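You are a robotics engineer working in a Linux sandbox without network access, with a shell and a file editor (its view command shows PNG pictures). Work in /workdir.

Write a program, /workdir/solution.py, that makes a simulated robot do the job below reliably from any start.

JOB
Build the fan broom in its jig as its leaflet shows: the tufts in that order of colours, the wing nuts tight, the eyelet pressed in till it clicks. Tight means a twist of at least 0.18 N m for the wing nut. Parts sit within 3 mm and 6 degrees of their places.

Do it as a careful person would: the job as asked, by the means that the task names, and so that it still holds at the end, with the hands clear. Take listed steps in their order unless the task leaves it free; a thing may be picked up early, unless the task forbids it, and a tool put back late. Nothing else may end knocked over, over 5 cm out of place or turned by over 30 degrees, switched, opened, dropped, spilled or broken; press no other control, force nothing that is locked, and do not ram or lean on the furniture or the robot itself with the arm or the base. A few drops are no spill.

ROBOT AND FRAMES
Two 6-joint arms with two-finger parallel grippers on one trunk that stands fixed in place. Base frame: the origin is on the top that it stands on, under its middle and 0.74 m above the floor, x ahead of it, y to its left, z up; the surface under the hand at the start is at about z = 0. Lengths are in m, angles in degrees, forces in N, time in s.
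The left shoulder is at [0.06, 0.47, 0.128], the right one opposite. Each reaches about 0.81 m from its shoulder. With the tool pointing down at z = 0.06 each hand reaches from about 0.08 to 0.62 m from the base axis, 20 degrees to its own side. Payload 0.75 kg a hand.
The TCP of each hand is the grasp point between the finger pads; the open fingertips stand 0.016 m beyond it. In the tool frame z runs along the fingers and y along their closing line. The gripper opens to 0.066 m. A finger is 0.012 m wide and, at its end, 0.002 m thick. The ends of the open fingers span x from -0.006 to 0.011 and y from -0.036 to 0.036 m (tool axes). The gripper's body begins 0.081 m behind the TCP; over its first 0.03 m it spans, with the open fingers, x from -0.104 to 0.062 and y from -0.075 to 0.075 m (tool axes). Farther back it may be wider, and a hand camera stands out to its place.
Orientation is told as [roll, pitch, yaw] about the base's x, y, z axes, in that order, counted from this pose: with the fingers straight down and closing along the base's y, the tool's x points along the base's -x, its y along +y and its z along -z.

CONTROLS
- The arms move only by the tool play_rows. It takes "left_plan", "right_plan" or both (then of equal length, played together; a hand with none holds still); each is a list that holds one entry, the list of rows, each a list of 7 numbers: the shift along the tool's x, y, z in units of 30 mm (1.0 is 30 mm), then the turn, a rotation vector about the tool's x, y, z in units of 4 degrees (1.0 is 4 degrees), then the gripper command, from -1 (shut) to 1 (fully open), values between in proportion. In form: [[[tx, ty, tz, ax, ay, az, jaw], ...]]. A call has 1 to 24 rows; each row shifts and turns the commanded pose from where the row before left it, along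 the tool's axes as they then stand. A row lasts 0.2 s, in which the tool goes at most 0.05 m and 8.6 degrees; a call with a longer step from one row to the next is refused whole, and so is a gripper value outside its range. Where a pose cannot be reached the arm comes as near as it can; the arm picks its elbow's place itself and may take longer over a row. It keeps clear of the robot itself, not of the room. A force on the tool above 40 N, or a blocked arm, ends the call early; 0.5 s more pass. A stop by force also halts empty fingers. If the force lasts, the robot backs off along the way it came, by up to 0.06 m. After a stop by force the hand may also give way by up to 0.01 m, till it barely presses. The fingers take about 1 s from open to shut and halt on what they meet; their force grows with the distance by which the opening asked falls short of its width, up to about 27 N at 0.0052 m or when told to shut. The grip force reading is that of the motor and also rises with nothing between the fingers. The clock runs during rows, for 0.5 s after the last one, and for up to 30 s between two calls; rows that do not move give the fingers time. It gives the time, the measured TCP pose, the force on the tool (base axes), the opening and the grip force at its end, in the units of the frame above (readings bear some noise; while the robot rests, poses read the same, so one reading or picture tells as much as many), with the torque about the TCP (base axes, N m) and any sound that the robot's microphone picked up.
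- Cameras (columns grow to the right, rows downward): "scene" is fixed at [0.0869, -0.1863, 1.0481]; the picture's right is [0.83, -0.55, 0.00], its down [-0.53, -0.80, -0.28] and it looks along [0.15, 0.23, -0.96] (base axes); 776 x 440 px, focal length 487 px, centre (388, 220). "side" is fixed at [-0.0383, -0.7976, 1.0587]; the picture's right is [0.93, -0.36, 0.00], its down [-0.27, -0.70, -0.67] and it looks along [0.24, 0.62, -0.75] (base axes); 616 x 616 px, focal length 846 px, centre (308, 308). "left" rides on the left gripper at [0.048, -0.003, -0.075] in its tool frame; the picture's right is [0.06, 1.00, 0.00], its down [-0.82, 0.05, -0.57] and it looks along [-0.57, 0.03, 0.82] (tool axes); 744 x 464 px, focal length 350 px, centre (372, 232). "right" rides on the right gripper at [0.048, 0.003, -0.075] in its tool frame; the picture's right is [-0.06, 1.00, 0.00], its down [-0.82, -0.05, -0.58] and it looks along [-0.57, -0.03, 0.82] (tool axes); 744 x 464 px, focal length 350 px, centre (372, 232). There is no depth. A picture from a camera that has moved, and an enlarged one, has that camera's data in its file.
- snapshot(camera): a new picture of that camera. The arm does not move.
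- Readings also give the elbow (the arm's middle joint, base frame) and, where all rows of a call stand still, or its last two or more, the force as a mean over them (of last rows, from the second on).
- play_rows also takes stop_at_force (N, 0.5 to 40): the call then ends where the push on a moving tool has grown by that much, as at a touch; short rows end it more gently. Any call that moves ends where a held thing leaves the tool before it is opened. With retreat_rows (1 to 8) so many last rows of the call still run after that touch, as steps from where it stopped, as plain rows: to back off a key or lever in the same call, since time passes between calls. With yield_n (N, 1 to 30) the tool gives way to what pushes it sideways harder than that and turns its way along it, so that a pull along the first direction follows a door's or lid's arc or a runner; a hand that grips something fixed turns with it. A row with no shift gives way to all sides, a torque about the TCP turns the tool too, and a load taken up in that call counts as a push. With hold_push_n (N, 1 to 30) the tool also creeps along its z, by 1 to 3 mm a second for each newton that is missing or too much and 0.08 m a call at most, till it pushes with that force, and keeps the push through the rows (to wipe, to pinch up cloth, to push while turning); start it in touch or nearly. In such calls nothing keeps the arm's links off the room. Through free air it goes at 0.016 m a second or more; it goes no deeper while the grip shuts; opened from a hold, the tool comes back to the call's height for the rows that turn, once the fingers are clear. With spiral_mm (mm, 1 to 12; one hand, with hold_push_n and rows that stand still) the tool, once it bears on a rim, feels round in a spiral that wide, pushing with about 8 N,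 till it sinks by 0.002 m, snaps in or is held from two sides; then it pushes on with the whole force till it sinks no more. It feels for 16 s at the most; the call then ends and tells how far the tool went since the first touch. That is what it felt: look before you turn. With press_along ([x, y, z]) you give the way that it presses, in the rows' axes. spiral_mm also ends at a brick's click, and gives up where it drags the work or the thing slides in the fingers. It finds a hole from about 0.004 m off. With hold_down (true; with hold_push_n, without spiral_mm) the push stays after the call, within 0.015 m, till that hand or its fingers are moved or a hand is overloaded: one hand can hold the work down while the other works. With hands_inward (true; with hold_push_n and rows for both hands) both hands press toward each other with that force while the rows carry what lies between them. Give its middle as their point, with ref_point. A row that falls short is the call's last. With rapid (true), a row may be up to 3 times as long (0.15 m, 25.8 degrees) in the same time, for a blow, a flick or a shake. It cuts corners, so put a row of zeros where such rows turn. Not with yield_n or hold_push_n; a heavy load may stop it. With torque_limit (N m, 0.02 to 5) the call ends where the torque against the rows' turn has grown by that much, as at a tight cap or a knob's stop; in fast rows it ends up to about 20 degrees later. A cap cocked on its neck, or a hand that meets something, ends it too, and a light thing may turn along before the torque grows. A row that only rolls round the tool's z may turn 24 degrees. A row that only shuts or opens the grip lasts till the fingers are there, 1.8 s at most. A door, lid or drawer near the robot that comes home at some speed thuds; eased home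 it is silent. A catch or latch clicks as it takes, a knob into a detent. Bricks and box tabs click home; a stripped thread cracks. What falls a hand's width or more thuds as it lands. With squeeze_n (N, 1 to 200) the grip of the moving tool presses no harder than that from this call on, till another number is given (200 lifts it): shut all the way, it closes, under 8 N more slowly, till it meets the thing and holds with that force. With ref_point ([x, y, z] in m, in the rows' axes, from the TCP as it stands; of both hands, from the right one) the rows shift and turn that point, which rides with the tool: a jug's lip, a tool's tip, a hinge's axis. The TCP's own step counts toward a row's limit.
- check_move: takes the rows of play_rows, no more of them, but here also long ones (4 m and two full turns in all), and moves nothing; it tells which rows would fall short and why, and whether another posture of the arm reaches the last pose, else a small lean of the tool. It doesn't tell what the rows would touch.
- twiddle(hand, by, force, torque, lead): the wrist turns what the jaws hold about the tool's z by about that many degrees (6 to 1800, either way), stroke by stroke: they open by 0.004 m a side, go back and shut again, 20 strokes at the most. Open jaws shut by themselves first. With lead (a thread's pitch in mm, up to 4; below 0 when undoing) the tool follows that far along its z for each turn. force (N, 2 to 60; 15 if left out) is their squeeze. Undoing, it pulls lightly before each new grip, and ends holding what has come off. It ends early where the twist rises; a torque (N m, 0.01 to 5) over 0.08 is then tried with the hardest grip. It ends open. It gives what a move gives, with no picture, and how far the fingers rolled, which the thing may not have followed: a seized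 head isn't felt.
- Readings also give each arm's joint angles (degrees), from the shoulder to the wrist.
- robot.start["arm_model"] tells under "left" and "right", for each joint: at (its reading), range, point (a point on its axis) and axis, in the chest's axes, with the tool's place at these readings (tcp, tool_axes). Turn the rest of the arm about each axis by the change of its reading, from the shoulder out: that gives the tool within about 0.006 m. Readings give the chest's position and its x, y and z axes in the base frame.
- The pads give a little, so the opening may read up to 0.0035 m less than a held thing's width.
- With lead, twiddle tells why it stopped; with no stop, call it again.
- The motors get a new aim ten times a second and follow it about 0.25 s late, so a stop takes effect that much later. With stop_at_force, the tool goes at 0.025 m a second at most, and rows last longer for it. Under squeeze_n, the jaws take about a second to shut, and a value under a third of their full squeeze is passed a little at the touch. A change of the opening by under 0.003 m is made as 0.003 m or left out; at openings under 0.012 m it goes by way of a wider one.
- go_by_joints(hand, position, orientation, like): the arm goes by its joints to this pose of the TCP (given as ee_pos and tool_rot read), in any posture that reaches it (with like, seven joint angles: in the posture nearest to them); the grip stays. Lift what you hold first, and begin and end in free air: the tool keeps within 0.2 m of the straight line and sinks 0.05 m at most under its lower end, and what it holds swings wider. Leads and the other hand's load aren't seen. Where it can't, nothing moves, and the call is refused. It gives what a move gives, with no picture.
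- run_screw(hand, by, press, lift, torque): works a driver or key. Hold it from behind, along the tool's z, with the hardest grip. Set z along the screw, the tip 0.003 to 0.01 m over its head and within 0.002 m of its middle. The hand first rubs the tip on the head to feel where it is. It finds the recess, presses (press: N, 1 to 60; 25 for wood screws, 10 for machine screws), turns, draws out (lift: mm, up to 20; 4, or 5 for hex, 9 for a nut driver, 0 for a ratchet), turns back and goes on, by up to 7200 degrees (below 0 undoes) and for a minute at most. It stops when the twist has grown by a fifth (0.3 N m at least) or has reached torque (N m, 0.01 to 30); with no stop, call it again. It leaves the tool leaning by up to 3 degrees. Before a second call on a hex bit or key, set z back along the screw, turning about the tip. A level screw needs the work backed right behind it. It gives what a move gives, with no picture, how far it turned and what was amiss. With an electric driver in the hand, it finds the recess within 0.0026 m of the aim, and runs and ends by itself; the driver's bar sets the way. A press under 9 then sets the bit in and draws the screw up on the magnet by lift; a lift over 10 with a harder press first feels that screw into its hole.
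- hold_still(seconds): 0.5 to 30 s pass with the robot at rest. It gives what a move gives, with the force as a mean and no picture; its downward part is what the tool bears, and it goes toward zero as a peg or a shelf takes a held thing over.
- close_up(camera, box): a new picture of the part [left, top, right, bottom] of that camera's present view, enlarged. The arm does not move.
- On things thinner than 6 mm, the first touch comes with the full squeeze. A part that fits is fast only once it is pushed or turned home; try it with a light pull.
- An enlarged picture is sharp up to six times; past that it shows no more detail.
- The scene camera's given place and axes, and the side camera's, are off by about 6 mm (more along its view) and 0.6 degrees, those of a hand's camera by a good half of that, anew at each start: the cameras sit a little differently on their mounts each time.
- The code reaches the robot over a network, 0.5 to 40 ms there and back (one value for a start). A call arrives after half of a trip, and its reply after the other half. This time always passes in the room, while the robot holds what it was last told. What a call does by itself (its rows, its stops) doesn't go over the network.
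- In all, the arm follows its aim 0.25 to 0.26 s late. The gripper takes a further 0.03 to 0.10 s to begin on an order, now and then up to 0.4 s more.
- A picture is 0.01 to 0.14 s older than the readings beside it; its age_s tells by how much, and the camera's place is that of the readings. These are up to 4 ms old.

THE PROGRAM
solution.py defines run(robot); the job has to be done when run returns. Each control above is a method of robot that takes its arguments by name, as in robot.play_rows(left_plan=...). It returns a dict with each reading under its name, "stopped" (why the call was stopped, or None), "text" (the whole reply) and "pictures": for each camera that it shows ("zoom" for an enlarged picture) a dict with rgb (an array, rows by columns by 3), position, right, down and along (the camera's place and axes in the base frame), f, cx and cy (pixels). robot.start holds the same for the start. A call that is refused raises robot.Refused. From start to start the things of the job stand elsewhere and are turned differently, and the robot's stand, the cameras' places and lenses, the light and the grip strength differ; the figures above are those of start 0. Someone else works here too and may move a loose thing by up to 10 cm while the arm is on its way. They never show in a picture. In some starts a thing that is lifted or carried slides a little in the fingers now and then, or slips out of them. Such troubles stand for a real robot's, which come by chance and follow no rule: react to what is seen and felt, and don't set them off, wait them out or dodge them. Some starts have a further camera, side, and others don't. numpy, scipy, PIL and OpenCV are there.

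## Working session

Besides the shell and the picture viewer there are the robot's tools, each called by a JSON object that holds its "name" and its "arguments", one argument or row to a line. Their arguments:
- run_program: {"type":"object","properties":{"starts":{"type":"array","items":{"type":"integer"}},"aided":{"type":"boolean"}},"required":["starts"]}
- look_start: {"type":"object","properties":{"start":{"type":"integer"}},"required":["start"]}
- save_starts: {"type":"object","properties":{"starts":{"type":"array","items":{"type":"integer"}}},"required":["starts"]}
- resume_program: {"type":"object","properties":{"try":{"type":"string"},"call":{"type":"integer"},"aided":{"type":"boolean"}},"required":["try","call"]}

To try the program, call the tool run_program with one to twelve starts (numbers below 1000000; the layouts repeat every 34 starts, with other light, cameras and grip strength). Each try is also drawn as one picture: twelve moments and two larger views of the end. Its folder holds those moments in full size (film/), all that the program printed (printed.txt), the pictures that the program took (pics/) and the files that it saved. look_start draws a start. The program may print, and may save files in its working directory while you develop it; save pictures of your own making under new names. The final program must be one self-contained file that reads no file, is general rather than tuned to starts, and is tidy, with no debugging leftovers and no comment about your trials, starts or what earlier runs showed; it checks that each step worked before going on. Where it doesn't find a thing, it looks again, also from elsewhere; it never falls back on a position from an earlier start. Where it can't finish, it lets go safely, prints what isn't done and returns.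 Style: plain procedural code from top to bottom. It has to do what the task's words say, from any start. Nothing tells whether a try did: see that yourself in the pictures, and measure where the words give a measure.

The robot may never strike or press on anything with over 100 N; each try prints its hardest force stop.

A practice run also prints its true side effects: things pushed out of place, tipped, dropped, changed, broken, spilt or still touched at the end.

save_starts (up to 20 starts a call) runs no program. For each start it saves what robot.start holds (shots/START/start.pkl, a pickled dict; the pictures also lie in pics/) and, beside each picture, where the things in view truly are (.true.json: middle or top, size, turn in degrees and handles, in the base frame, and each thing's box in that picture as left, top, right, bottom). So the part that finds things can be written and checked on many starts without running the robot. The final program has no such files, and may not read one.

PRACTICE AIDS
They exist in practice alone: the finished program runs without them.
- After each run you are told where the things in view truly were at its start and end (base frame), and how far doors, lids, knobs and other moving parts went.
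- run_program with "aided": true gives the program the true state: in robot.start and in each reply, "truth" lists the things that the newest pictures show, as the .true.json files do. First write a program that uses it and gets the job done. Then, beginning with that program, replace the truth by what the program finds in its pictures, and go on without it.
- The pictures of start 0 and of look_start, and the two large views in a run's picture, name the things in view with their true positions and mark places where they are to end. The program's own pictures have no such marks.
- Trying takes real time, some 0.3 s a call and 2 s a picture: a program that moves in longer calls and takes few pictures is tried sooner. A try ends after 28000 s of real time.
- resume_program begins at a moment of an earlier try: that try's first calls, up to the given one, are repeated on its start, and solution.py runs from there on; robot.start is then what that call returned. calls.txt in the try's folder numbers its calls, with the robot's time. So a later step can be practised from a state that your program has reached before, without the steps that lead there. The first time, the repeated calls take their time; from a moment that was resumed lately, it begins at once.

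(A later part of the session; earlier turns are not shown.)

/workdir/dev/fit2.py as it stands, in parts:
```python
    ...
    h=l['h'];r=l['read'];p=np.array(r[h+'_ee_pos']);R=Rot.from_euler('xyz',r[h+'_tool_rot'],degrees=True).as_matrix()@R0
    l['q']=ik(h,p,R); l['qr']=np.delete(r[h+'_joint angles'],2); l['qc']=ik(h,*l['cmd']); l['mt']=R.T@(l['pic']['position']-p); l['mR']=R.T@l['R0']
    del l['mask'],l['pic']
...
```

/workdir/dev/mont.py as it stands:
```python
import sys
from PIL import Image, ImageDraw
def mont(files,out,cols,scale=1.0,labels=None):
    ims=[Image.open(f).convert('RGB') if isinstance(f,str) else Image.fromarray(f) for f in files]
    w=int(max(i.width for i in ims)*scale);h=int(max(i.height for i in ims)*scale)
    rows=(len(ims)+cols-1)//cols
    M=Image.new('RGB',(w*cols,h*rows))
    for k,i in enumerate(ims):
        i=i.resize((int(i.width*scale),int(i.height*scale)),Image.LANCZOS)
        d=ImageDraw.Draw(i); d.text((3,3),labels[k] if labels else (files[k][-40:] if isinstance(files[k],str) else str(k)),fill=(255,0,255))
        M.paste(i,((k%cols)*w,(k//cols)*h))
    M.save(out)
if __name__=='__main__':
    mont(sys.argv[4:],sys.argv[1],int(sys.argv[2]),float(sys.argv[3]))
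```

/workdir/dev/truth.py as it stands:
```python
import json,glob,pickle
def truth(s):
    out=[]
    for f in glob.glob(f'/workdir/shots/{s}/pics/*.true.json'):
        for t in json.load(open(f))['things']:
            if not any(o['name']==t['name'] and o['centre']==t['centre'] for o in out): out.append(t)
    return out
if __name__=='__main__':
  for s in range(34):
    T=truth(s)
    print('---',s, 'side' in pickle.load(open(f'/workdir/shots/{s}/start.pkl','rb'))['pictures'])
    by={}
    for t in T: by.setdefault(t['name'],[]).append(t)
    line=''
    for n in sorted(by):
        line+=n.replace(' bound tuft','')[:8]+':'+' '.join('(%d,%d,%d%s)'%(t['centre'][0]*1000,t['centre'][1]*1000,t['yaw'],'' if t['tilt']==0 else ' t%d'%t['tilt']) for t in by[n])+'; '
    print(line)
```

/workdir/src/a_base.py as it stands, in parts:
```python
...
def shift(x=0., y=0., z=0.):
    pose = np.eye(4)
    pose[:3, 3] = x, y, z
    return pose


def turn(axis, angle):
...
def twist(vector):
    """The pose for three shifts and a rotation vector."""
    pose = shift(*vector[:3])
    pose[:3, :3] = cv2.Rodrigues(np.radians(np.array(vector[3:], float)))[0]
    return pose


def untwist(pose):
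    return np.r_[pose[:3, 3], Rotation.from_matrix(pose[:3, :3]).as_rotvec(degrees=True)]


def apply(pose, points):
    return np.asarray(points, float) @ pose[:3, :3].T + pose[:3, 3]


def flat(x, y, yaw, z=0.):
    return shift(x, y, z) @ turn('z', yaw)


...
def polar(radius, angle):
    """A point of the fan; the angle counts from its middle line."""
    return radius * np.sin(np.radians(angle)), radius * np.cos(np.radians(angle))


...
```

View /workdir/viz/a.png

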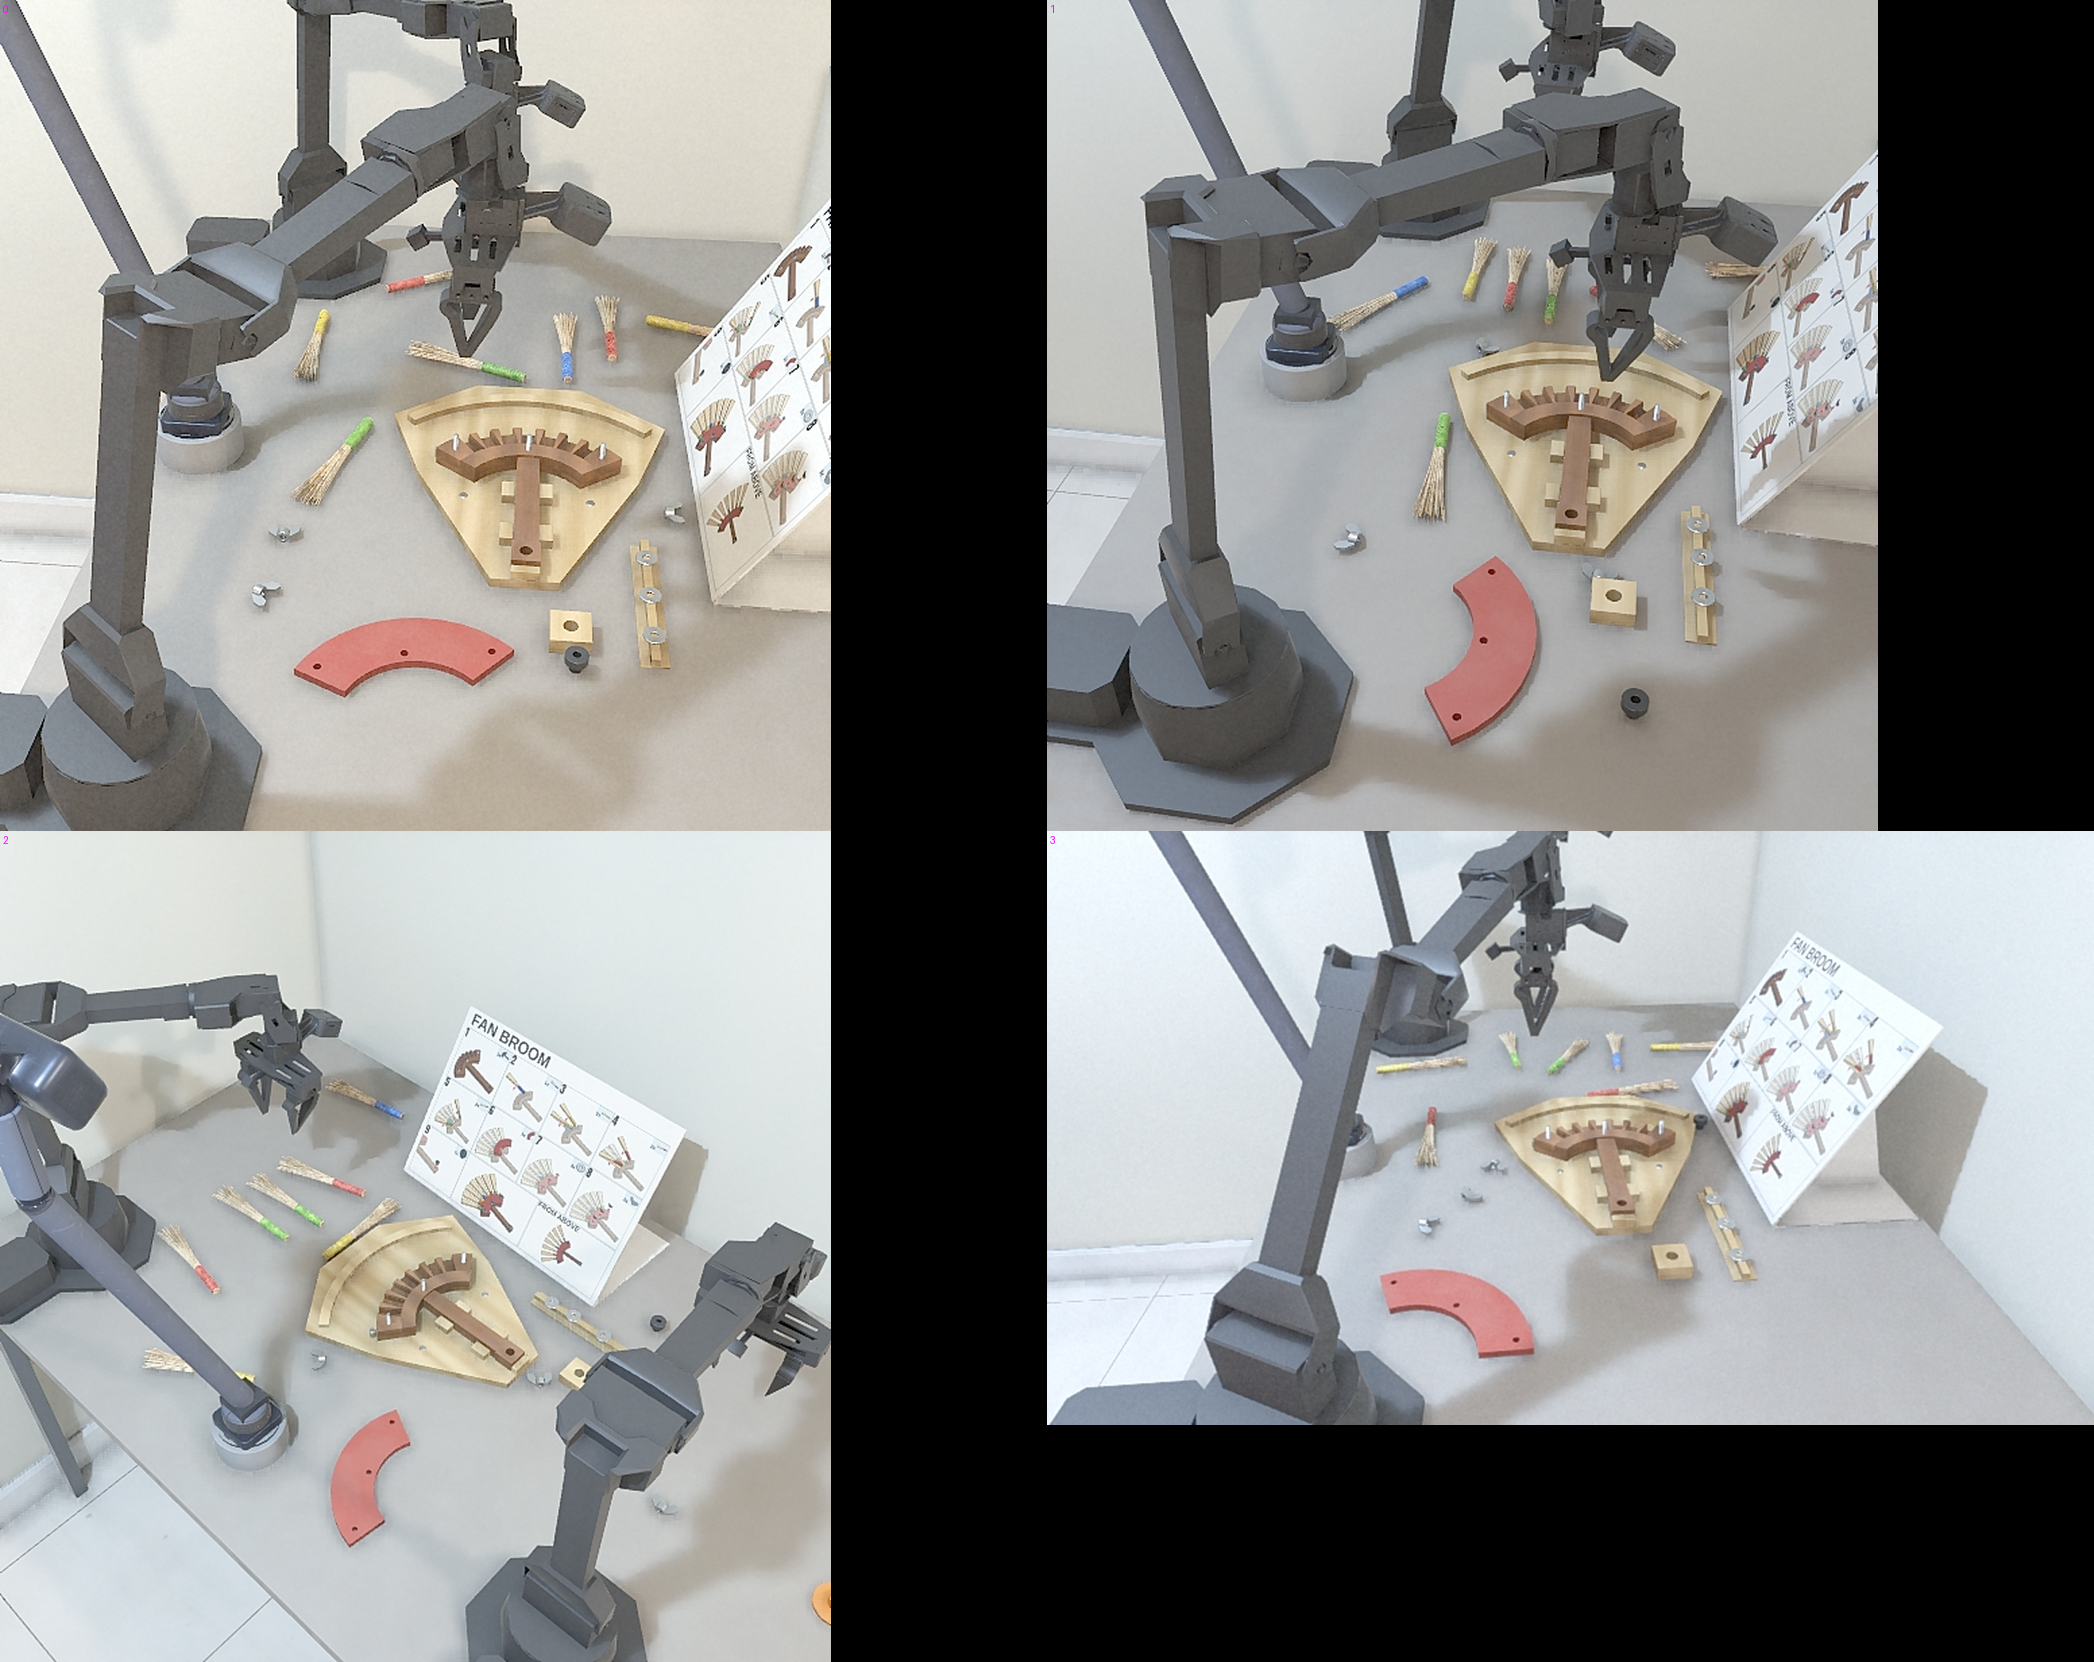

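```bash
cd /workdir; cat > src/b_models.py <<'E'
# ---------------------------------------------------------------- shapes of the things

TABLE, WOOD, BROWN, RED, STEEL, BLACK, UNSURE = range(7)
TINTS = np.array([(0, 0), (.17, .36), (.38, .25), (.85, .06), (0, -.03), (0, -.02), (0, 0)])
PLATE = [(35, -110), (125, 60), (163.25, 169.05), (64.7, 241.5)]
PLATE += [(-x, y) for x, y in PLATE[::-1]]
STUDS = [polar(112, 47.5), (0, 83), polar(112, -47.5)]
STUD_TOP, FAN_TOP, HANDLE_TOP = 55., 33.7, 30.
EYE_HOLE = (0, -85)
SLOT_PITCH = 12


def prism(outline, bottom, top):
    return np.array([(x, y, z) for z in (bottom, top) for x, y in outline], float)


def circle(radius, middle=(0, 0), corners=16):
    return np.array([polar(radius, angle) for angle in np.arange(corners) * 360 / corners]) + middle


def block(x0, x1, y0, y1, bottom, top):
    return prism([(x0, y0), (x1, y0), (x1, y1), (x0, y1)], bottom, top)


def lathed(profile, middle=(0, 0), corners=16):
    """A round body from (radius, height) pairs."""
    return np.array([(x, y, z) for radius, z in profile for x, y in circle(radius, middle, corners)])


def arc(inner, outer, half, bottom, top, pieces):
    angles = np.linspace(-half, half, pieces + 1)
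    return [prism([polar(inner, a), polar(outer, a), polar(outer, b), polar(inner, b)], bottom, top)
            for a, b in zip(angles, angles[1:])]


def make_model(solids, spacing):
    """Faces and evenly spaced edge points of a list of convex (corners, material) solids."""
    planes, points, tangents = [], [], []
    for corners, material in solids:
        hull = ConvexHull(corners)
        planes.append(hull.equations[np.unique(hull.equations.round(3) + 0., axis=0, return_index=True)[1]])
        for face, neighbours in enumerate(hull.neighbors if material != UNSURE else []):
            for k, other in enumerate(neighbours):
                if other > face and hull.equations[face, :3] @ hull.equations[other, :3] < .9999:
                    start, end = corners[np.delete(hull.simplices[face], k)]
                    count = max(1, round(norm(end - start) / spacing))
                    points += [start + (end - start) * (i + .5) / count for i in range(count)]
                    tangents += [(end - start) / norm(end - start)] * count
    return dict(planes=np.vstack(planes).astype(np.float32), firsts=np.cumsum([0] + [len(p) for p in planes[:-1]]),
                materials=np.array([material for _, material in solids]), points=np.array(points),
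                tangents=np.array(tangents), corners=np.vstack([corners for corners, _ in solids]))


def slot_wall(slot, side, radius):
    return apply(turn('z', -slot * SLOT_PITCH), [8 * side, np.sqrt(radius ** 2 - 64), 0])[:2]


def jig_solids():
    stock = arc(73, 95, 54, 12, FAN_TOP, 12) + arc(94, 130, 54, 12, 20, 12)
    stock += [block(-13, 13, -70, 76, 12, HANDLE_TOP), block(-15, 15, -100, -70, 12, HANDLE_TOP)]
    stock += [prism([slot_wall(k, 1, 94), slot_wall(k, 1, 129.7), slot_wall(k + 1, -1, 129.7),
                     slot_wall(k + 1, -1, 94)], 12, 30.6) for k in range(-3, 3)]
    wood = [prism(PLATE, 0, 12), block(-15, 15, -110, -100.5, 12, 23.4)] + arc(200, 215, 43, 12, 22, 10)
    steel = [lathed([(2.95, FAN_TOP), (2.95, STUD_TOP - 1.5), (2, STUD_TOP)], stud, 12) for stud in STUDS]
    for side in (-1, 1):
        stock.append(prism([slot_wall(3 * side, side, 94), slot_wall(3 * side, side, 129.2), polar(130, 45 * side),
                            polar(130, 54 * side), polar(94, 54 * side)], 12, FAN_TOP))
        wood += [block(14 * side, 27 * side, y - 12.5, y + 12.5, 12, 23.4) for y in (22.5, -47.5)]
        steel += [prism(circle(4.3, (70 * side, 20), 12), 12, 13), prism(circle(4.3, (102.5 * side, 89.1), 12), 12, 24)]
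    return [(s, BROWN) for s in stock] + [(s, WOOD) for s in wood] + [(s, STEEL) for s in steel]


E
cat > src/c_vision.py <<'E'
# ---------------------------------------------------------------- pictures and edge fitting

def given_pose(raw):
    """The camera's pose as the robot tells it."""
    pose = shift(*np.array(raw['position']) * 1000)
    pose[:3, :3] = Rotation.from_matrix(np.array([raw['right'], raw['down'], raw['along']]).T).as_matrix()
    return pose


def picture(raw, pose):
    rgb = np.asarray(raw['rgb'], np.float32)
    tint = tint_of(rgb[::4, ::4]).reshape(-1, 2)
    plain = tint[(np.abs(tint).max(1) < .25) & (rgb[::4, ::4].min(2).ravel() > 60)]
    cast = np.median(plain, 0) if len(plain) > 500 else np.zeros(2)
    rgb = rgb * np.exp([-cast[0], 0, cast[1]]).astype(np.float32)
    return dict(rgb=rgb, f=raw['f'], centre=np.array([raw['cx'], raw['cy']]), pose=pose,
                free=np.ones(rgb.shape[:2], np.uint8))


def tint_of(rgb):
    """Red against green and green against blue, which shade hardly changes."""
    return -np.diff(np.log(rgb + 12), axis=-1)


def project(pic, points, pose=np.eye(4)):
    seen = apply(inv(pic['pose']) @ pose, points)
    return pic['f'] * seen[..., :2] / np.maximum(seen[..., 2:], 1) + pic['centre'], seen[..., 2]


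def sample(image, pixels, border=cv2.BORDER_REPLICATE):
    pixels = (pixels - .5).astype(np.float32)
    return cv2.remap(image, pixels[..., 0], pixels[..., 1], cv2.INTER_LINEAR, borderMode=border)


def in_view(pic, pixels):
    height, width = pic['free'].shape
    inside = (pixels > 3).all(-1) & (pixels < (width - 3, height - 3)).all(-1)
    u, v = np.moveaxis(np.where(inside[..., None], pixels, 0).astype(int), -1, 0)
    return inside & (pic['free'][v, u] > 0)


def top_view(pic, area, height, cell):
    """The level plane at this height over (x0, x1, y0, y1): colours, what is in view, and each cell's place."""
    x, y = np.meshgrid(np.arange(area[0], area[1], cell), np.arange(area[2], area[3], cell))
    places = np.stack([x, y, np.full(x.shape, height)], -1)
    pixels, depth = project(pic, places)
    seen = in_view(pic, pixels) & (depth > 20)
    coarse = cell * pic['f'] / np.median(depth[seen]) if seen.any() else 1
    rgb = cv2.GaussianBlur(pic['rgb'], (0, 0), .4 * coarse) if coarse > 1.3 else pic['rgb']
    return sample(rgb, np.clip(pixels, -9, 9999)), seen, places


def first_hit(model, pic, pose, pixels):
    """Material and depth of the model at these pixels."""
    camera = inv(pose) @ pic['pose']
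    rays = np.c_[(pixels - pic['centre']) / pic['f'], np.ones(len(pixels))] @ camera[:3, :3].T
    gap = -(model['planes'][:, :3] @ camera[:3, 3] + model['planes'][:, 3]).astype(np.float32)
    slope = rays.astype(np.float32) @ model['planes'][:, :3].T
    depth = gap / np.where(slope == 0, 1e-9, slope)
    enter = np.maximum.reduceat(np.where(slope < 0, depth, -np.inf), model['firsts'], axis=1)
    leave = np.minimum.reduceat(np.where(slope >= 0, depth, np.inf), model['firsts'], axis=1)
    enter = np.where((enter < leave) & (enter > 0), enter, np.inf)
    nearest = enter.min(1)
    return np.where(np.isfinite(nearest), model['materials'][enter.argmin(1)], TABLE), nearest


def outline(model, pic, pose):
    """The model's visible edge points between two materials, with their normals and steps of tint."""
    pixels, depth = project(pic, model['points'], pose)
    along = project(pic, model['points'] + .1 * model['tangents'], pose)[0] - pixels
    length = norm(along, axis=1)
    keep = np.flatnonzero((depth > 20) & in_view(pic, pixels) & (length * depth > .035 * pic['f']))
    normals = along[keep, ::-1] * (1, -1) / length[keep, None]
    if not len(keep):
        return np.zeros((0, 3)), normals, normals
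    (before, near), (after, far) = (first_hit(model, pic, pose, pixels[keep] + normals * s) for s in (-.05, .05))
    good = (before != after) & (before != UNSURE) & (after != UNSURE)
    good &= np.abs(np.minimum(near, far) - depth[keep]) < 1.2
    keep, normals, before, after = keep[good], normals[good], before[good], after[good]
    good = np.ones(len(keep), bool)
    for material, s in ((before, -2.5), (after, 2.5)) if len(keep) else ():
        good &= first_hit(model, pic, pose, pixels[keep] + normals * s)[0] == material
    return model['points'][keep[good]], normals[good], (TINTS[after] - TINTS[before])[good]


def find_edges(pic, pixels, normals, steps, reach):
    """How far along each normal the picture has its edge, and whether it has one."""
    offsets = np.arange(-reach - 4, reach + 4.1, .5)
    line = pixels[:, None] + normals[:, None] * offsets[:, None]
    across = (normals[:, ::-1] * (1, -1))[:, None]
    profile = np.mean([sample(pic['rgb'], line + across * s) for s in (-1.5, -.5, .5, 1.5)], 0)
    slope = np.pad(norm(profile[:, 2:] - profile[:, :-2], axis=2), ((0, 0), (1, 1)))
    size = norm(steps, axis=1)
    summed = np.cumsum((tint_of(profile) * (steps / np.maximum(size, .01)[:, None] ** 2)[:, None]).sum(2), 1)
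    j = np.arange(8, len(offsets) - 8)
    tinted = np.minimum((summed[:, j + 6] - summed[:, j + 1] - summed[:, j - 2] + summed[:, j - 7]) / 5, 1)
    plain = slope[:, j] / (slope[:, j] + 12)
    strength = np.where((size > .1)[:, None], tinted, plain)
    best = (strength * np.exp(-.5 * (offsets[j] / (.9 * reach)) ** 2)).argmax(1)
    rows = np.arange(len(best))[:, None]
    found = strength[rows[:, 0], best] > .3
    peak = j[best] - 3 + slope[rows, j[best, None] + np.arange(-3, 4)].argmax(1)
    weights = slope[rows, peak[:, None] + np.arange(-2, 3)] ** 2
    return offsets[peak] + .5 * weights @ np.arange(-2, 3) / (weights.sum(1) + 1e-6), found


def fit_model(model, pics, guess, doubt, reaches, edges=outline):
    """Move the model onto the pictures' edges, held to the guess by its doubt along and about its own axes.

    Gives the pose, the share of the outline that fits, the number of fitting points and the spread left.
    """
    move, doubt = np.zeros(6), np.array(doubt, float)
    for reach in reaches:
        pose, marks, expected = guess @ twist(move), [], 0
        for pic in pics:
            points, normals, steps = edges(model, pic, pose)
            expected += len(points)
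            if len(points):
                pixels = project(pic, points, pose)[0]
                offsets, found = find_edges(pic, pixels, normals, steps, reach)
                marks.append((pic, points[found], normals[found], (pixels + normals * offsets[:, None])[found]))

        def misfit(vector):
            return np.concatenate([((project(pic, points, guess @ twist(vector))[0] - aims) * normals).sum(1)
                                   for pic, points, normals, aims in marks])

        if sum(len(mark[1]) for mark in marks) < 8:
            return guess, 0., 0, doubt
        for k in range(6):
            error = misfit(move)
            slopes = np.array([(misfit(move + e * 1e-3) - error) * 1e3 for e in np.eye(6)]).T
            scale = max(.5, reach / 2 * .6 ** k)
            weights = 1 / (1 + (error / scale) ** 2) / (2 * scale) ** 2
            stiffness = slopes.T @ (slopes * weights[:, None]) + np.diag(doubt ** -2)
            move = move - np.linalg.solve(stiffness, slopes.T @ (weights * error) + move / doubt ** 2)
    fitting = int((np.abs(misfit(move)) < 1.).sum())
    return guess @ twist(move), fitting / expected, fitting, np.sqrt(np.diag(inv(stiffness)))


def best_matches(layers, stencil, yaws):
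    """For each cell, the best correlation of the layers with the stencil of each yaw, and that yaw."""
    best, best_yaw = np.full(layers[0].shape, -np.inf, np.float32), np.zeros(layers[0].shape)
    for yaw in yaws:
        score = sum(cv2.filter2D(np.float32(layer), -1, np.float32(kernel), borderType=cv2.BORDER_CONSTANT)
                    for layer, kernel in zip(layers, stencil(yaw)))
        best_yaw[score > best] = yaw
        best = np.maximum(best, score)
    return best, best_yaw


def paint(solids, pose, radius, cell):
    """The footprint of convex solids in a square of cells about the origin."""
    half = int(radius / cell)
    image = np.zeros((2 * half + 1, 2 * half + 1), np.uint8)
    for corners in solids:
        cells = (apply(pose, corners)[:, :2] / cell + half) * 16
        cv2.fillConvexPoly(image, cv2.convexHull(cells.round().astype(np.int32)), 1, shift=4)
    return image.astype(np.float32)


def likeness(rgb, material, width=.11):
    return np.exp(-.5 * (norm(tint_of(rgb) - TINTS[material], axis=-1) / width) ** 2)


def spot_jig(pic, area, yaws):
    """The jig's rough pose from its two wood colours, and how much of it matches."""
    rgb, seen, places = top_view(pic, area, 20, 4)
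    wood, brown = likeness(rgb, WOOD) * seen, likeness(rgb, BROWN) * seen
    stock = [corners for corners, material in jig_solids() if material == BROWN]
    plate = [prism(PLATE, 0, 1)]

    def stencil(yaw):
        pose = turn('z', yaw) @ shift(0, -80)
        inner, whole = paint(stock, pose, 230, 4), paint(plate, pose, 230, 4)
        around = cv2.dilate(whole, np.ones((13, 13))) - whole
        return (whole - 3 * inner - around) / whole.sum(), (3 * inner - .5 * whole - .5 * around) / whole.sum()

    score, yaw = best_matches((wood, brown), stencil, yaws)
    cell = np.unravel_index(score.argmax(), score.shape)
    return flat(*places[cell][:2], yaw[cell]) @ shift(0, -80), score[cell]


E
cat > dev/lib.py <<'E'
import glob,sys,pickle,time,os
sys.path.insert(0,'/workdir/dev')
for _f in sorted(glob.glob('/workdir/src/[a-y]_*.py')): exec(compile(open(_f).read(),_f,'exec'))
from mont import mont
from truth import truth
np.set_printoptions(precision=2,suppress=True,linewidth=200)
def start(s): return pickle.load(open(f'/workdir/shots/{s}/start.pkl','rb'))
def u8(a): return np.clip(a,0,255).astype(np.uint8)
def overlay(pic,model,pose,s=2,im=None,col=(0,255,0),edges=None):
    if im is None: im=cv2.resize(u8(pic['rgb']),None,fx=s,fy=s,interpolation=cv2.INTER_CUBIC)
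    P=(edges or outline)(model,pic,pose)[0]
    for u,v in project(pic,P,pose)[0]: cv2.circle(im,(int(u*s*16)-8,int(v*s*16)-8),16,col,-1,cv2.LINE_AA,4)
    return im
def true_jig(s):
    T=truth(s); w=[t for t in T if t['name']=='broom stock']
    c=w[0]['centre'] if w else {14:(.335,-.075),19:(.335,-.025)}[s]
    return flat(c[0]*1000,c[1]*1000-15,0)
E
cat > /tmp/t.py <<'E'
exec(open('/workdir/dev/lib.py').read())
M=make_model(jig_solids(),3); print(len(M['planes']),len(M['points']))
out={}
for s in range(34):
    st=start(s); line=f'{s}'
    for c in ('scene','side'):
        raw=st['pictures'][c]; pic=picture(raw,given_pose(raw)); t=time.time()
        g,sc=spot_jig(pic,(0,760,-460,460),range(-180,180,6)); t1=time.time()
        pic['free']=(cv2.erode((pic['rgb'].max(2)>70).astype(np.uint8),np.ones((3,3))))
        p,share,n,sp=fit_model(M,[pic],g,(15,15,10,1,1,5),(8,5,3,2))
        J=true_jig(s); out[s,c]=J@inv(p)@pic['pose']
        line+=f' | {sc:.2f} {untwist(inv(J)@g)[[0,1,5]]} {untwist(inv(J)@p)} {share:.2f} {n} {t1-t:.1f} {time.time()-t1:.1f}'
    print(line)
pickle.dump(out,open('/workdir/dev/cams.pkl','wb'))
E
python3 /tmp/t.py
```

```text
440 5402
0 | 0.61 [-7. 12.  0.] [-6.85 14.98 -3.82  1.26  0.67  0.02] 0.89 386 0.3 0.2 | 0.34 [ 1. -4.  0.] [ 6.35  3.89 -3.56  0.24  0.12 -0.38] 0.48 187 0.3 0.2
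1 | 0.39 [-3. -8.  0.] [-2.18 -5.84 -0.65  0.1   0.06  0.05] 0.73 188 0.3 0.1 | 0.51 [5. 4. 0.] [ 4.66  5.24  3.83  0.48 -0.04  0.18] 0.56 211 0.3 0.2
2 | 0.55 [-1.  2.  0.] [  2.92   3.16 -10.54   0.42  -0.02   0.48] 0.95 408 0.3 0.1 | 0.66 [ -5. -14.   0.] [-4.82  0.66 -5.61  0.19  0.3   0.19] 0.82 502 0.3 0.2
3 | 0.55 [-11. -12.   0.] [-12.27  -8.92   0.53  -0.39   0.7   -0.17] 0.87 457 0.3 0.2 | 0.48 [13.  0.  0.] [ 5.9  -3.03  6.93  0.11 -0.33 -0.13] 0.90 494 0.3 0.2
4 | 0.37 [-9. -2.  0.] [-8.5  -0.9   6.9   0.05  0.47 -0.02] 0.88 323 0.3 0.1 | 0.42 [-5. -2.  0.] [ 2.01  3.88 -2.88 -0.08 -0.14  0.36] 0.69 432 0.3 0.2
5 | 0.32 [ 3. -2.  0.] [ 2.46 -2.36  2.31 -0.13  0.45  0.05] 0.66 310 0.3 0.1 | 0.44 [3.36 6.44 6.  ] [1.7  7.73 0.02 0.26 0.01 0.74] 0.65 212 0.3 0.1
6 | 0.47 [19. -2.  0.] [ 24.46   0.51 -14.     0.64  -0.6    0.37] 0.74 402 0.3 0.1 | 0.51 [ 19. -22.   0.] [ 17.01 -15.5   -0.48  -0.25  -0.09  -0.41] 0.90 267 0.3 0.1
7 | 0.55 [ 3. -2.  0.] [ 11.03   3.77 -14.58   0.3    0.32   0.36] 0.73 333 0.3 0.2 | 0.27 [-1. -6.  0.] [ 6.82  1.07  3.88  0.05 -0.15 -0.27] 0.54 200 0.3 0.1
8 | 0.33 [1. 0. 0.] [-0.73 -0.45  7.53  0.71  0.81 -0.78] 0.56 377 0.3 0.2 | 0.42 [ 1. -8.  0.] [ 1.86 -4.04  1.02 -0.09  0.11 -0.05] 0.71 468 0.3 0.2
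9 | 0.38 [11.  2.  0.] [10.32  5.06 -1.06  0.57 -0.31 -0.09] 0.68 396 0.3 0.2 | 0.55 [  7. -10.   0.] [ 2.91 -3.97 -2.08  0.04 -0.16  0.17] 0.94 667 0.3 0.2
10 | 0.53 [-9. -6.  0.] [ -8.24  -4.48 -11.66   0.17   0.3   -0.54] 0.90 513 0.3 0.2 | 0.57 [11.36  2.44  6.  ] [ 5.3  -0.81  8.09  0.25 -0.36 -0.13] 0.74 459 0.3 0.2
11 | 0.57 [-3. -4.  0.] [-1.15 -2.02 -6.01  0.11  0.39 -0.93] 0.92 590 0.3 0.2 | 0.60 [ 5. -8.  0.] [ 4.89 -1.11 -0.21  0.13 -0.06 -0.19] 0.79 366 0.3 0.2
12 | 0.32 [15. 10.  0.] [15.14  8.75  3.74  0.45 -0.25 -0.15] 0.86 355 0.3 0.1 | 0.39 [ -5. -10.   0.] [ 2.88 -4.52 -2.13 -0.18 -0.22  0.16] 0.69 365 0.3 0.2
13 | 0.44 [13.  0.  0.] [10.91  3.18  0.34  0.04 -0.09  0.03] 0.86 362 0.3 0.1 | 0.56 [  9. -20.   0.] [ 3.68 -2.87 -9.37 -0.39 -0.28 -0.19] 0.94 438 0.3 0.2
14 | 0.47 [  9. -10.   0.] [  5.83 -10.93  16.    -0.53  -0.26   0.04] 0.89 347 0.3 0.2 | 0.59 [ 5. 10.  0.] [-1.37  7.33  7.77  0.07 -0.09  0.11] 0.95 590 0.3 0.2
15 | 0.37 [ 7. -6.  0.] [ 5.46 -6.11  8.1  -0.26  0.41  0.4 ] 0.91 174 0.3 0.1 | 0.22 [ -1. -18.   0.] [ 1.53 -7.7  -2.   -0.11  0.25 -0.67] 0.77 317 0.3 0.1
16 | 0.41 [-13.   6.   0.] [-9.02  8.48 -4.8   0.33  0.46 -0.23] 0.64 204 0.3 0.1 | 0.65 [11.  6.  0.] [ 8.32 14.65 -1.45  0.65 -0.15 -0.4 ] 0.80 283 0.3 0.1
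17 | 0.39 [7. 0. 0.] [ 6.33  1.37 -1.3   0.44  0.22  0.13] 0.79 366 0.3 0.1 | 0.63 [  3. -16.   0.] [  1.13   2.36 -10.36  -0.16  -0.04   0.11] 0.73 317 0.3 0.2
18 | 0.37 [17. -6.  0.] [13.92 -6.59 15.81  0.06 -0.69  0.13] 0.70 309 0.3 0.1 | 0.51 [ -7. -14.   0.] [-4.32 -9.12 -2.06 -0.19  0.35 -0.05] 0.62 339 0.3 0.2
19 | 0.44 [-3. -8.  0.] [-4.98 -7.8  -1.01  0.03  0.1   0.76] 0.94 445 0.3 0.1 | 0.70 [1. 4. 0.] [ 2.69  5.69 -2.02  0.15  0.09  0.16] 0.92 486 0.3 0.2
20 | 0.46 [17. -4.  0.] [15.95 -2.75  2.29 -0.16  0.07  0.1 ] 0.74 466 0.3 0.2 | 0.46 [ 9.36 12.44  6.  ] [ 5.01  9.99  7.61  0.29 -0.23  0.31] 0.87 425 0.3 0.2
21 | 0.38 [ -1. -12.   0.] [-0.93 -8.55 -1.13  0.07  0.16 -0.01] 0.74 437 0.3 0.2 | 0.37 [23.36 12.44  6.  ] [13.52  4.38 12.33  0.29 -0.71 -0.07] 0.93 488 0.4 0.2
22 | 0.31 [3. 6. 0.] [ 0.42  8.82 -7.23  0.55 -0.08  0.25] 0.87 364 0.3 0.1 | 0.60 [ 3. -2.  0.] [1.91 0.02 2.32 0.32 0.09 0.2 ] 0.81 376 0.3 0.2
23 | 0.40 [-3. -4.  0.] [-6.15 -2.95  3.68 -0.12 -0.02  0.52] 0.77 381 0.3 0.1 | 0.46 [-3. -4.  0.] [-2.26  1.75 -0.29  0.14 -0.03  0.05] 0.73 553 0.3 0.3
24 | 0.65 [-1. -6.  0.] [ 0.66  4.98 -2.16  0.39  0.01  0.11] 0.75 556 0.3 0.3 | 0.49 [ 3. -2.  0.] [ 4.    0.91 -0.57  0.02  0.07  0.02] 0.71 499 0.4 0.3
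25 | 0.53 [7. 6. 0.] [ 8.17 10.52 -1.71  1.1   0.37  0.06] 0.73 394 0.3 0.2 | 0.32 [-1.  6.  0.] [-0.07  8.09  5.17  0.49  0.08 -0.08] 0.80 341 0.3 0.1
26 | 0.50 [-9.  6.  0.] [-7.05  5.7  -7.59  0.45 -0.24  0.32] 0.92 292 0.4 0.1 | 0.41 [-5. -2.  0.] [ 0.23  0.42 -1.44 -0.05  0.17  0.14] 0.59 404 0.3 0.2
27 | 0.42 [-11.  -8.   0.] [ -8.51  -3.3  -10.02   0.41   0.17   0.1 ] 0.71 322 0.3 0.1 | 0.26 [-3.  0.  0.] [-4.79  1.63  2.73  0.09 -0.04  0.16] 0.82 413 0.3 0.1
28 | 0.37 [13. -8.  0.] [14.76 -5.9  -3.52 -0.21  0.   -0.06] 0.64 326 0.3 0.2 | 0.47 [ 1. -4.  0.] [-1.95 -3.2   4.53  0.14  0.07  0.33] 0.95 531 0.3 0.2
29 | 0.52 [-1.  6.  0.] [ 2.87  7.88 -7.95  0.36 -0.04  0.12] 0.86 360 0.3 0.2 | 0.38 [-9. -2.  0.] [-1.8   3.72  0.26  0.23  0.03  0.26] 0.66 252 0.3 0.1
30 | 0.46 [17.  0.  0.] [15.51  1.39  4.03  0.01 -0.67 -0.21] 0.78 316 0.3 0.1 | 0.58 [  9. -12.   0.] [ 4.48  4.83 -8.54  0.22  0.01 -0.05] 0.88 480 0.3 0.2
31 | 0.41 [ 3. -2.  0.] [ 5.29  2.93 -6.34  0.7   0.15 -0.  ] 0.84 275 0.3 0.1 | 0.36 [-1. -6.  0.] [-0.33 -0.63 -1.39 -0.26 -0.04  0.03] 0.83 320 0.3 0.1
32 | 0.48 [-3.  0.  0.] [ 0.75  2.25 -6.4  -0.09  1.12  0.37] 0.60 350 0.3 0.2 | 0.47 [  5. -16.   0.] [10.65 -9.47 -1.22  0.02 -0.15 -0.22] 0.71 393 0.3 0.2
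33 | 0.39 [-13.   2.   0.] [-14.1    3.77   0.52   0.17   0.3    0.53] 0.90 343 0.3 0.1 | 0.53 [  3. -18.   0.] [  4.31 -10.91  -2.39  -0.35  -0.06  -0.16] 0.79 448 0.3 0.2
```

```bash
cd /workdir; cat > /tmp/t.py <<'E'
exec(open('/workdir/dev/lib.py').read())
C=pickle.load(open('dev/cams.pkl','rb'))
def P(s,c):
    raw=start(s)['pictures'][c]; return picture(raw,inv(true_jig(s))@C[s,c])
def ray(p,uv):
    d=p['pose'][:3,:3]@np.r_[(np.array(uv)-p['centre'])/p['f'],1]; return p['pose'][:3,3],d/norm(d)
def tri(rs):
    A=sum(np.eye(3)-np.outer(d,d) for o,d in rs); b=sum((np.eye(3)-np.outer(d,d))@o for o,d in rs); x=np.linalg.solve(A,b)
    return x,[round(norm(np.cross(x-o,d)),1) for o,d in rs]
def onz(r,z=0): return r[0]+r[1]*(z-r[0][2])/r[1][2]
k=1.35
a=P(14,'side'); b=P(24,'scene')
A=lambda u,v:ray(a,(u/k,(v-831)/k)); B=lambda u,v:ray(b,((u-1047)/k,(v-831)/k))
for n,pa,pb in (('TL',(472,1007),(1797,932)),('TR',(685,1128),(1942,1027)),('BL',(404,1172),(1692,1078)),('BR',(592,1305),(1772,1225))):
    print(n,tri([A(*pa),B(*pb)]),onz(A(*pa)),onz(B(*pb)))
print('foot back',onz(A(670,1243)),onz(B(1912,1218)))
print('table corner 14',onz(A(322,1038))+true_jig(14)[:3,3],'24',onz(B(1735,1003))+true_jig(24)[:3,3],onz(B(2090,1420))+true_jig(24)[:3,3], onz(A(80,1165))+true_jig(14)[:3,3])
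print('rail',onz(B(1697,1188)),onz(B(1717,1186)),onz(B(1733,1281)),onz(B(1757,1280)),'block',onz(B(1652,1246),20),onz(B(1686,1244),20),onz(B(1692,1265),20),onz(B(1657,1267),20), onz(B(1659,1280)))
ims=[]
for s in range(34):
    acc=[]
    p=P(s,'scene'); p['pose']=true_jig(s)@p['pose']
    rgb,seen,_=top_view(p,(-150,900,-750,750),0,4); ims.append(u8(rgb*seen[...,None])[::-1].copy())
mont(ims[:21],'viz/a.png',7,1)
E
python3 /tmp/t.py
```

```text
TL (array([332.86, 289.16, 270.78]), [np.float64(1.8), np.float64(1.8)]) [652.73 549.44   0.  ] [ 783.74 1332.44    0.  ]
TR (array([ 331.8 , -114.63,  263.47]), [np.float64(7.0), np.float64(7.0)]) [623.34  18.12   0.  ] [789.94 519.86   0.  ]
BL (array([186.98, 300.91,   9.73]), [np.float64(0.4), np.float64(0.4)]) [194.06 307.98   0.  ] [193.16 321.     0.  ]
BR (array([192.59, -96.7 , -14.85]), [np.float64(6.9), np.float64(6.9)]) [ 172.68 -105.63    0.  ] [ 191.65 -108.18    0.  ]
foot back [ 363.41 -120.33    0.  ] [ 378.06 -109.81    0.  ]
table corner 14 [702.59 606.49   0.  ] 24 [775.42 614.79   0.  ] [ 769.21 -499.97    0.  ] [159.36 641.13   0.  ]
rail [116.16 -19.85   0.  ] [145.1  -17.55   0.  ] [ 111.68 -203.95    0.  ] [ 139.72 -204.74    0.  ] block [  24.86 -158.58   20.  ] [  65.8  -158.49   20.  ] [  64.02 -195.12   20.  ] [  23.58 -194.96   20.  ] [  27.23 -194.98    0.  ]
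```

View /workdir/viz/a.png

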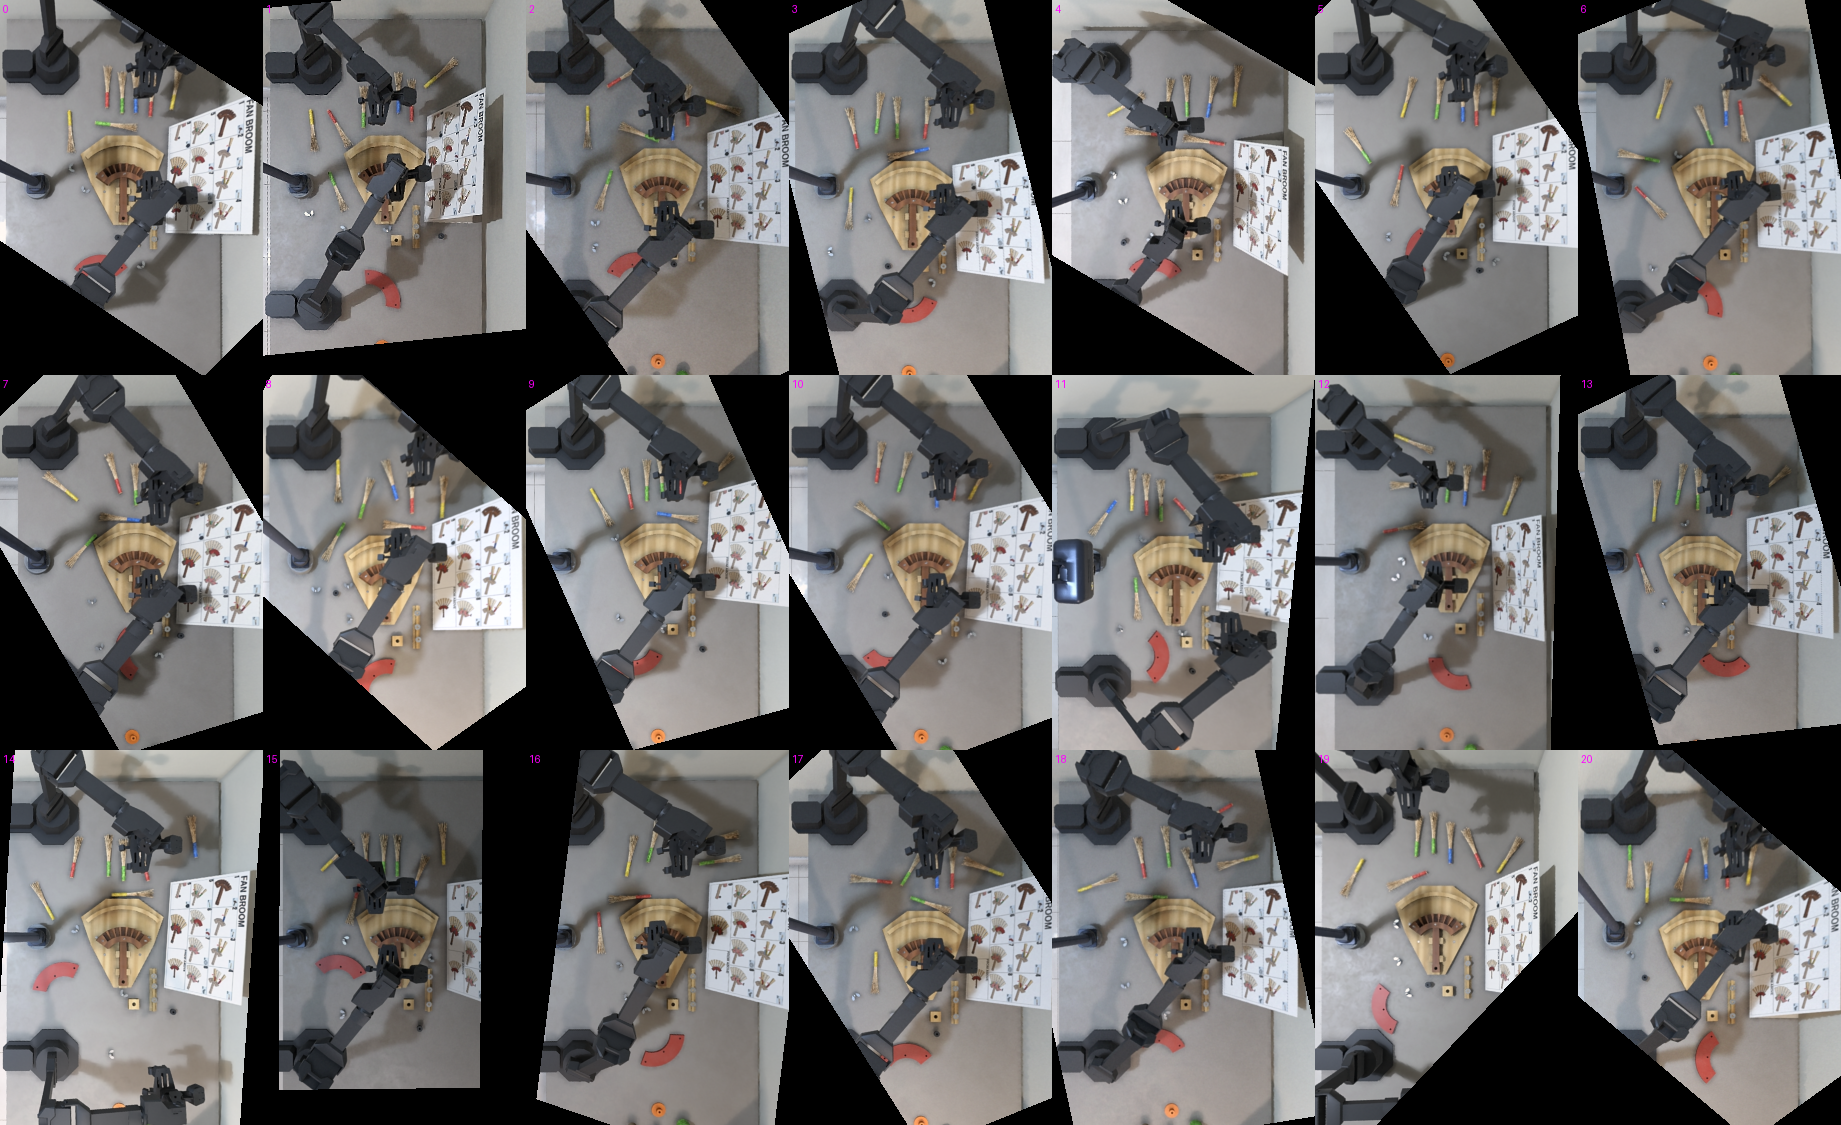

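```bash
cd /workdir; cat > /tmp/t.py <<'E'
exec(open('/workdir/dev/lib.py').read())
C=pickle.load(open('dev/cams.pkl','rb'))
def P(s,c):
    raw=start(s)['pictures'][c]; return picture(raw,inv(true_jig(s))@C[s,c])
ims=[];lab=[]
sheet=make_model([(apply(turn('y',30),block(0,2,-210,210,0,297)),STEEL)],6)
for s in range(34):
    pics=[P(s,c) for c in ('scene','side')]
    for p in pics: p['free']=(cv2.erode((p['rgb'].max(2)>70).astype(np.uint8),np.ones((5,5))))
    g=shift(182,95,2); pose,share,n,sp=fit_model(sheet,pics,g,(15,15,2,.1,1,1),(12,8,5,3))
    print(s,true_jig(s)[:2,3],untwist(pose),round(share,2),n)
    best=None
    for p in pics:
        q=dict(p); F=pose@turn('y',30)@np.array([[0,0,-1,0],[-1,0,0,0],[0,1,0,0],[0,0,0,1.]]); q['pose']=inv(F)@p['pose']
        rgb,seen,_=top_view(q,(-220,220,90,280),0,1); sc=seen.mean()*p['f']/norm(q['pose'][:3,3])*abs(q['pose'][2,3]/norm(q['pose'][:3,3]))
        if best is None or sc>best[0]: best=(sc,u8(rgb*seen[...,None])[::-1].copy())
    ims.append(best[1]); lab.append(str(s))
mont(ims,'viz/a.png',4,1,lab)
E
python3 /tmp/t.py
```

```text
0 [335. -40.] [179.94  75.89   3.96   0.02   1.    -2.11] 0.69 145
1 [335. -40.] [169.9  111.38   5.16  -0.01  -0.55  -1.25] 0.75 161
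2 [385. -90.] [187.58  94.58   5.98  -0.05   0.24   0.18] 0.79 155
3 [ 335. -140.] [171.64  91.99   3.28  -0.03   1.97   2.51] 0.44 111
4 [385. -90.] [189.39  92.84   7.47  -0.     0.66  -0.45] 0.53 144
5 [385. -90.] [170.38  83.05   9.66   0.04   1.66   0.13] 0.91 204
6 [385. -90.] [177.19  70.18   4.37  -0.05   0.91   1.35] 0.77 222
7 [385. -90.] [175.5   96.28   3.03   0.     1.49  -1.45] 0.39 102
8 [ 335. -140.] [186.54  77.69  10.75  -0.06   1.08   0.42] 0.97 424
9 [385. -90.] [189.59 103.25   3.52   0.04  -0.92   0.03] 0.29 111
10 [385. -90.] [172.44  77.74   9.54  -0.05   1.33  -3.08] 0.98 365
11 [ 335. -140.] [172.35  89.92   2.88   0.01   0.63  -1.89] 0.56 100
12 [385. -90.] [172.45  97.28   5.81  -0.04   3.04   1.42] 0.44 132
13 [ 335. -140.] [188.85 100.94   7.6    0.04   0.16   1.17] 0.95 274
14 [335. -90.] [178.69  98.02   8.67  -0.04   0.99  -3.58] 1.0 481
15 [385. -90.] [196.48  91.04   6.9   -0.01   0.46  -0.09] 0.78 105
16 [385. -90.] [187.1   94.03   6.85  -0.04   0.56  -2.48] 0.81 187
17 [ 385. -140.] [175.3  101.22   8.28  -0.01   0.6   -1.92] 0.93 330
18 [335. -90.] [194.54  77.91   6.14  -0.05   1.86  -0.59] 0.61 212
19 [335. -40.] [194.39  95.73   4.84  -0.02   0.35  -0.01] 0.43 164
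20 [ 335. -140.] [198.04 106.51   6.51  -0.01   2.14  -0.48] 0.61 205
21 [ 385. -140.] [198.4   82.23   0.72  -0.04   1.95   0.97] 0.66 252
22 [385. -90.] [170.22  92.41   9.89  -0.05   0.46   0.2 ] 0.99 271
23 [ 335. -140.] [174.82  84.85   8.02  -0.04   0.98  -0.31] 1.0 419
24 [385. -90.] [187.03  94.9    7.49  -0.06   0.76   0.26] 0.82 369
25 [385. -90.] [171.61  94.79   3.06   0.01   2.23  -1.81] 0.4 129
26 [385. -90.] [178.65 117.66   8.86  -0.12   1.81  -0.54] 0.86 337
27 [ 335. -140.] [185.69  94.57   9.18  -0.07   0.85   0.14] 0.89 335
28 [ 335. -140.] [178.75  74.29   7.8   -0.08   0.86  -1.79] 0.63 235
29 [385.  10.] [172.45  93.7    9.43  -0.04   1.16   2.29] 0.92 202
30 [ 335. -140.] [171.95 115.94   1.59   0.11   0.55   1.17] 0.59 172
31 [385. -90.] [188.1  100.46   2.96   0.03  -0.07   0.87] 0.36 111
32 [ 335. -140.] [186.23  95.08   9.29   0.05   1.65   0.43] 0.75 270
33 [385. -90.] [190.24 117.1    6.06  -0.03   0.81  -0.01] 0.51 152
```

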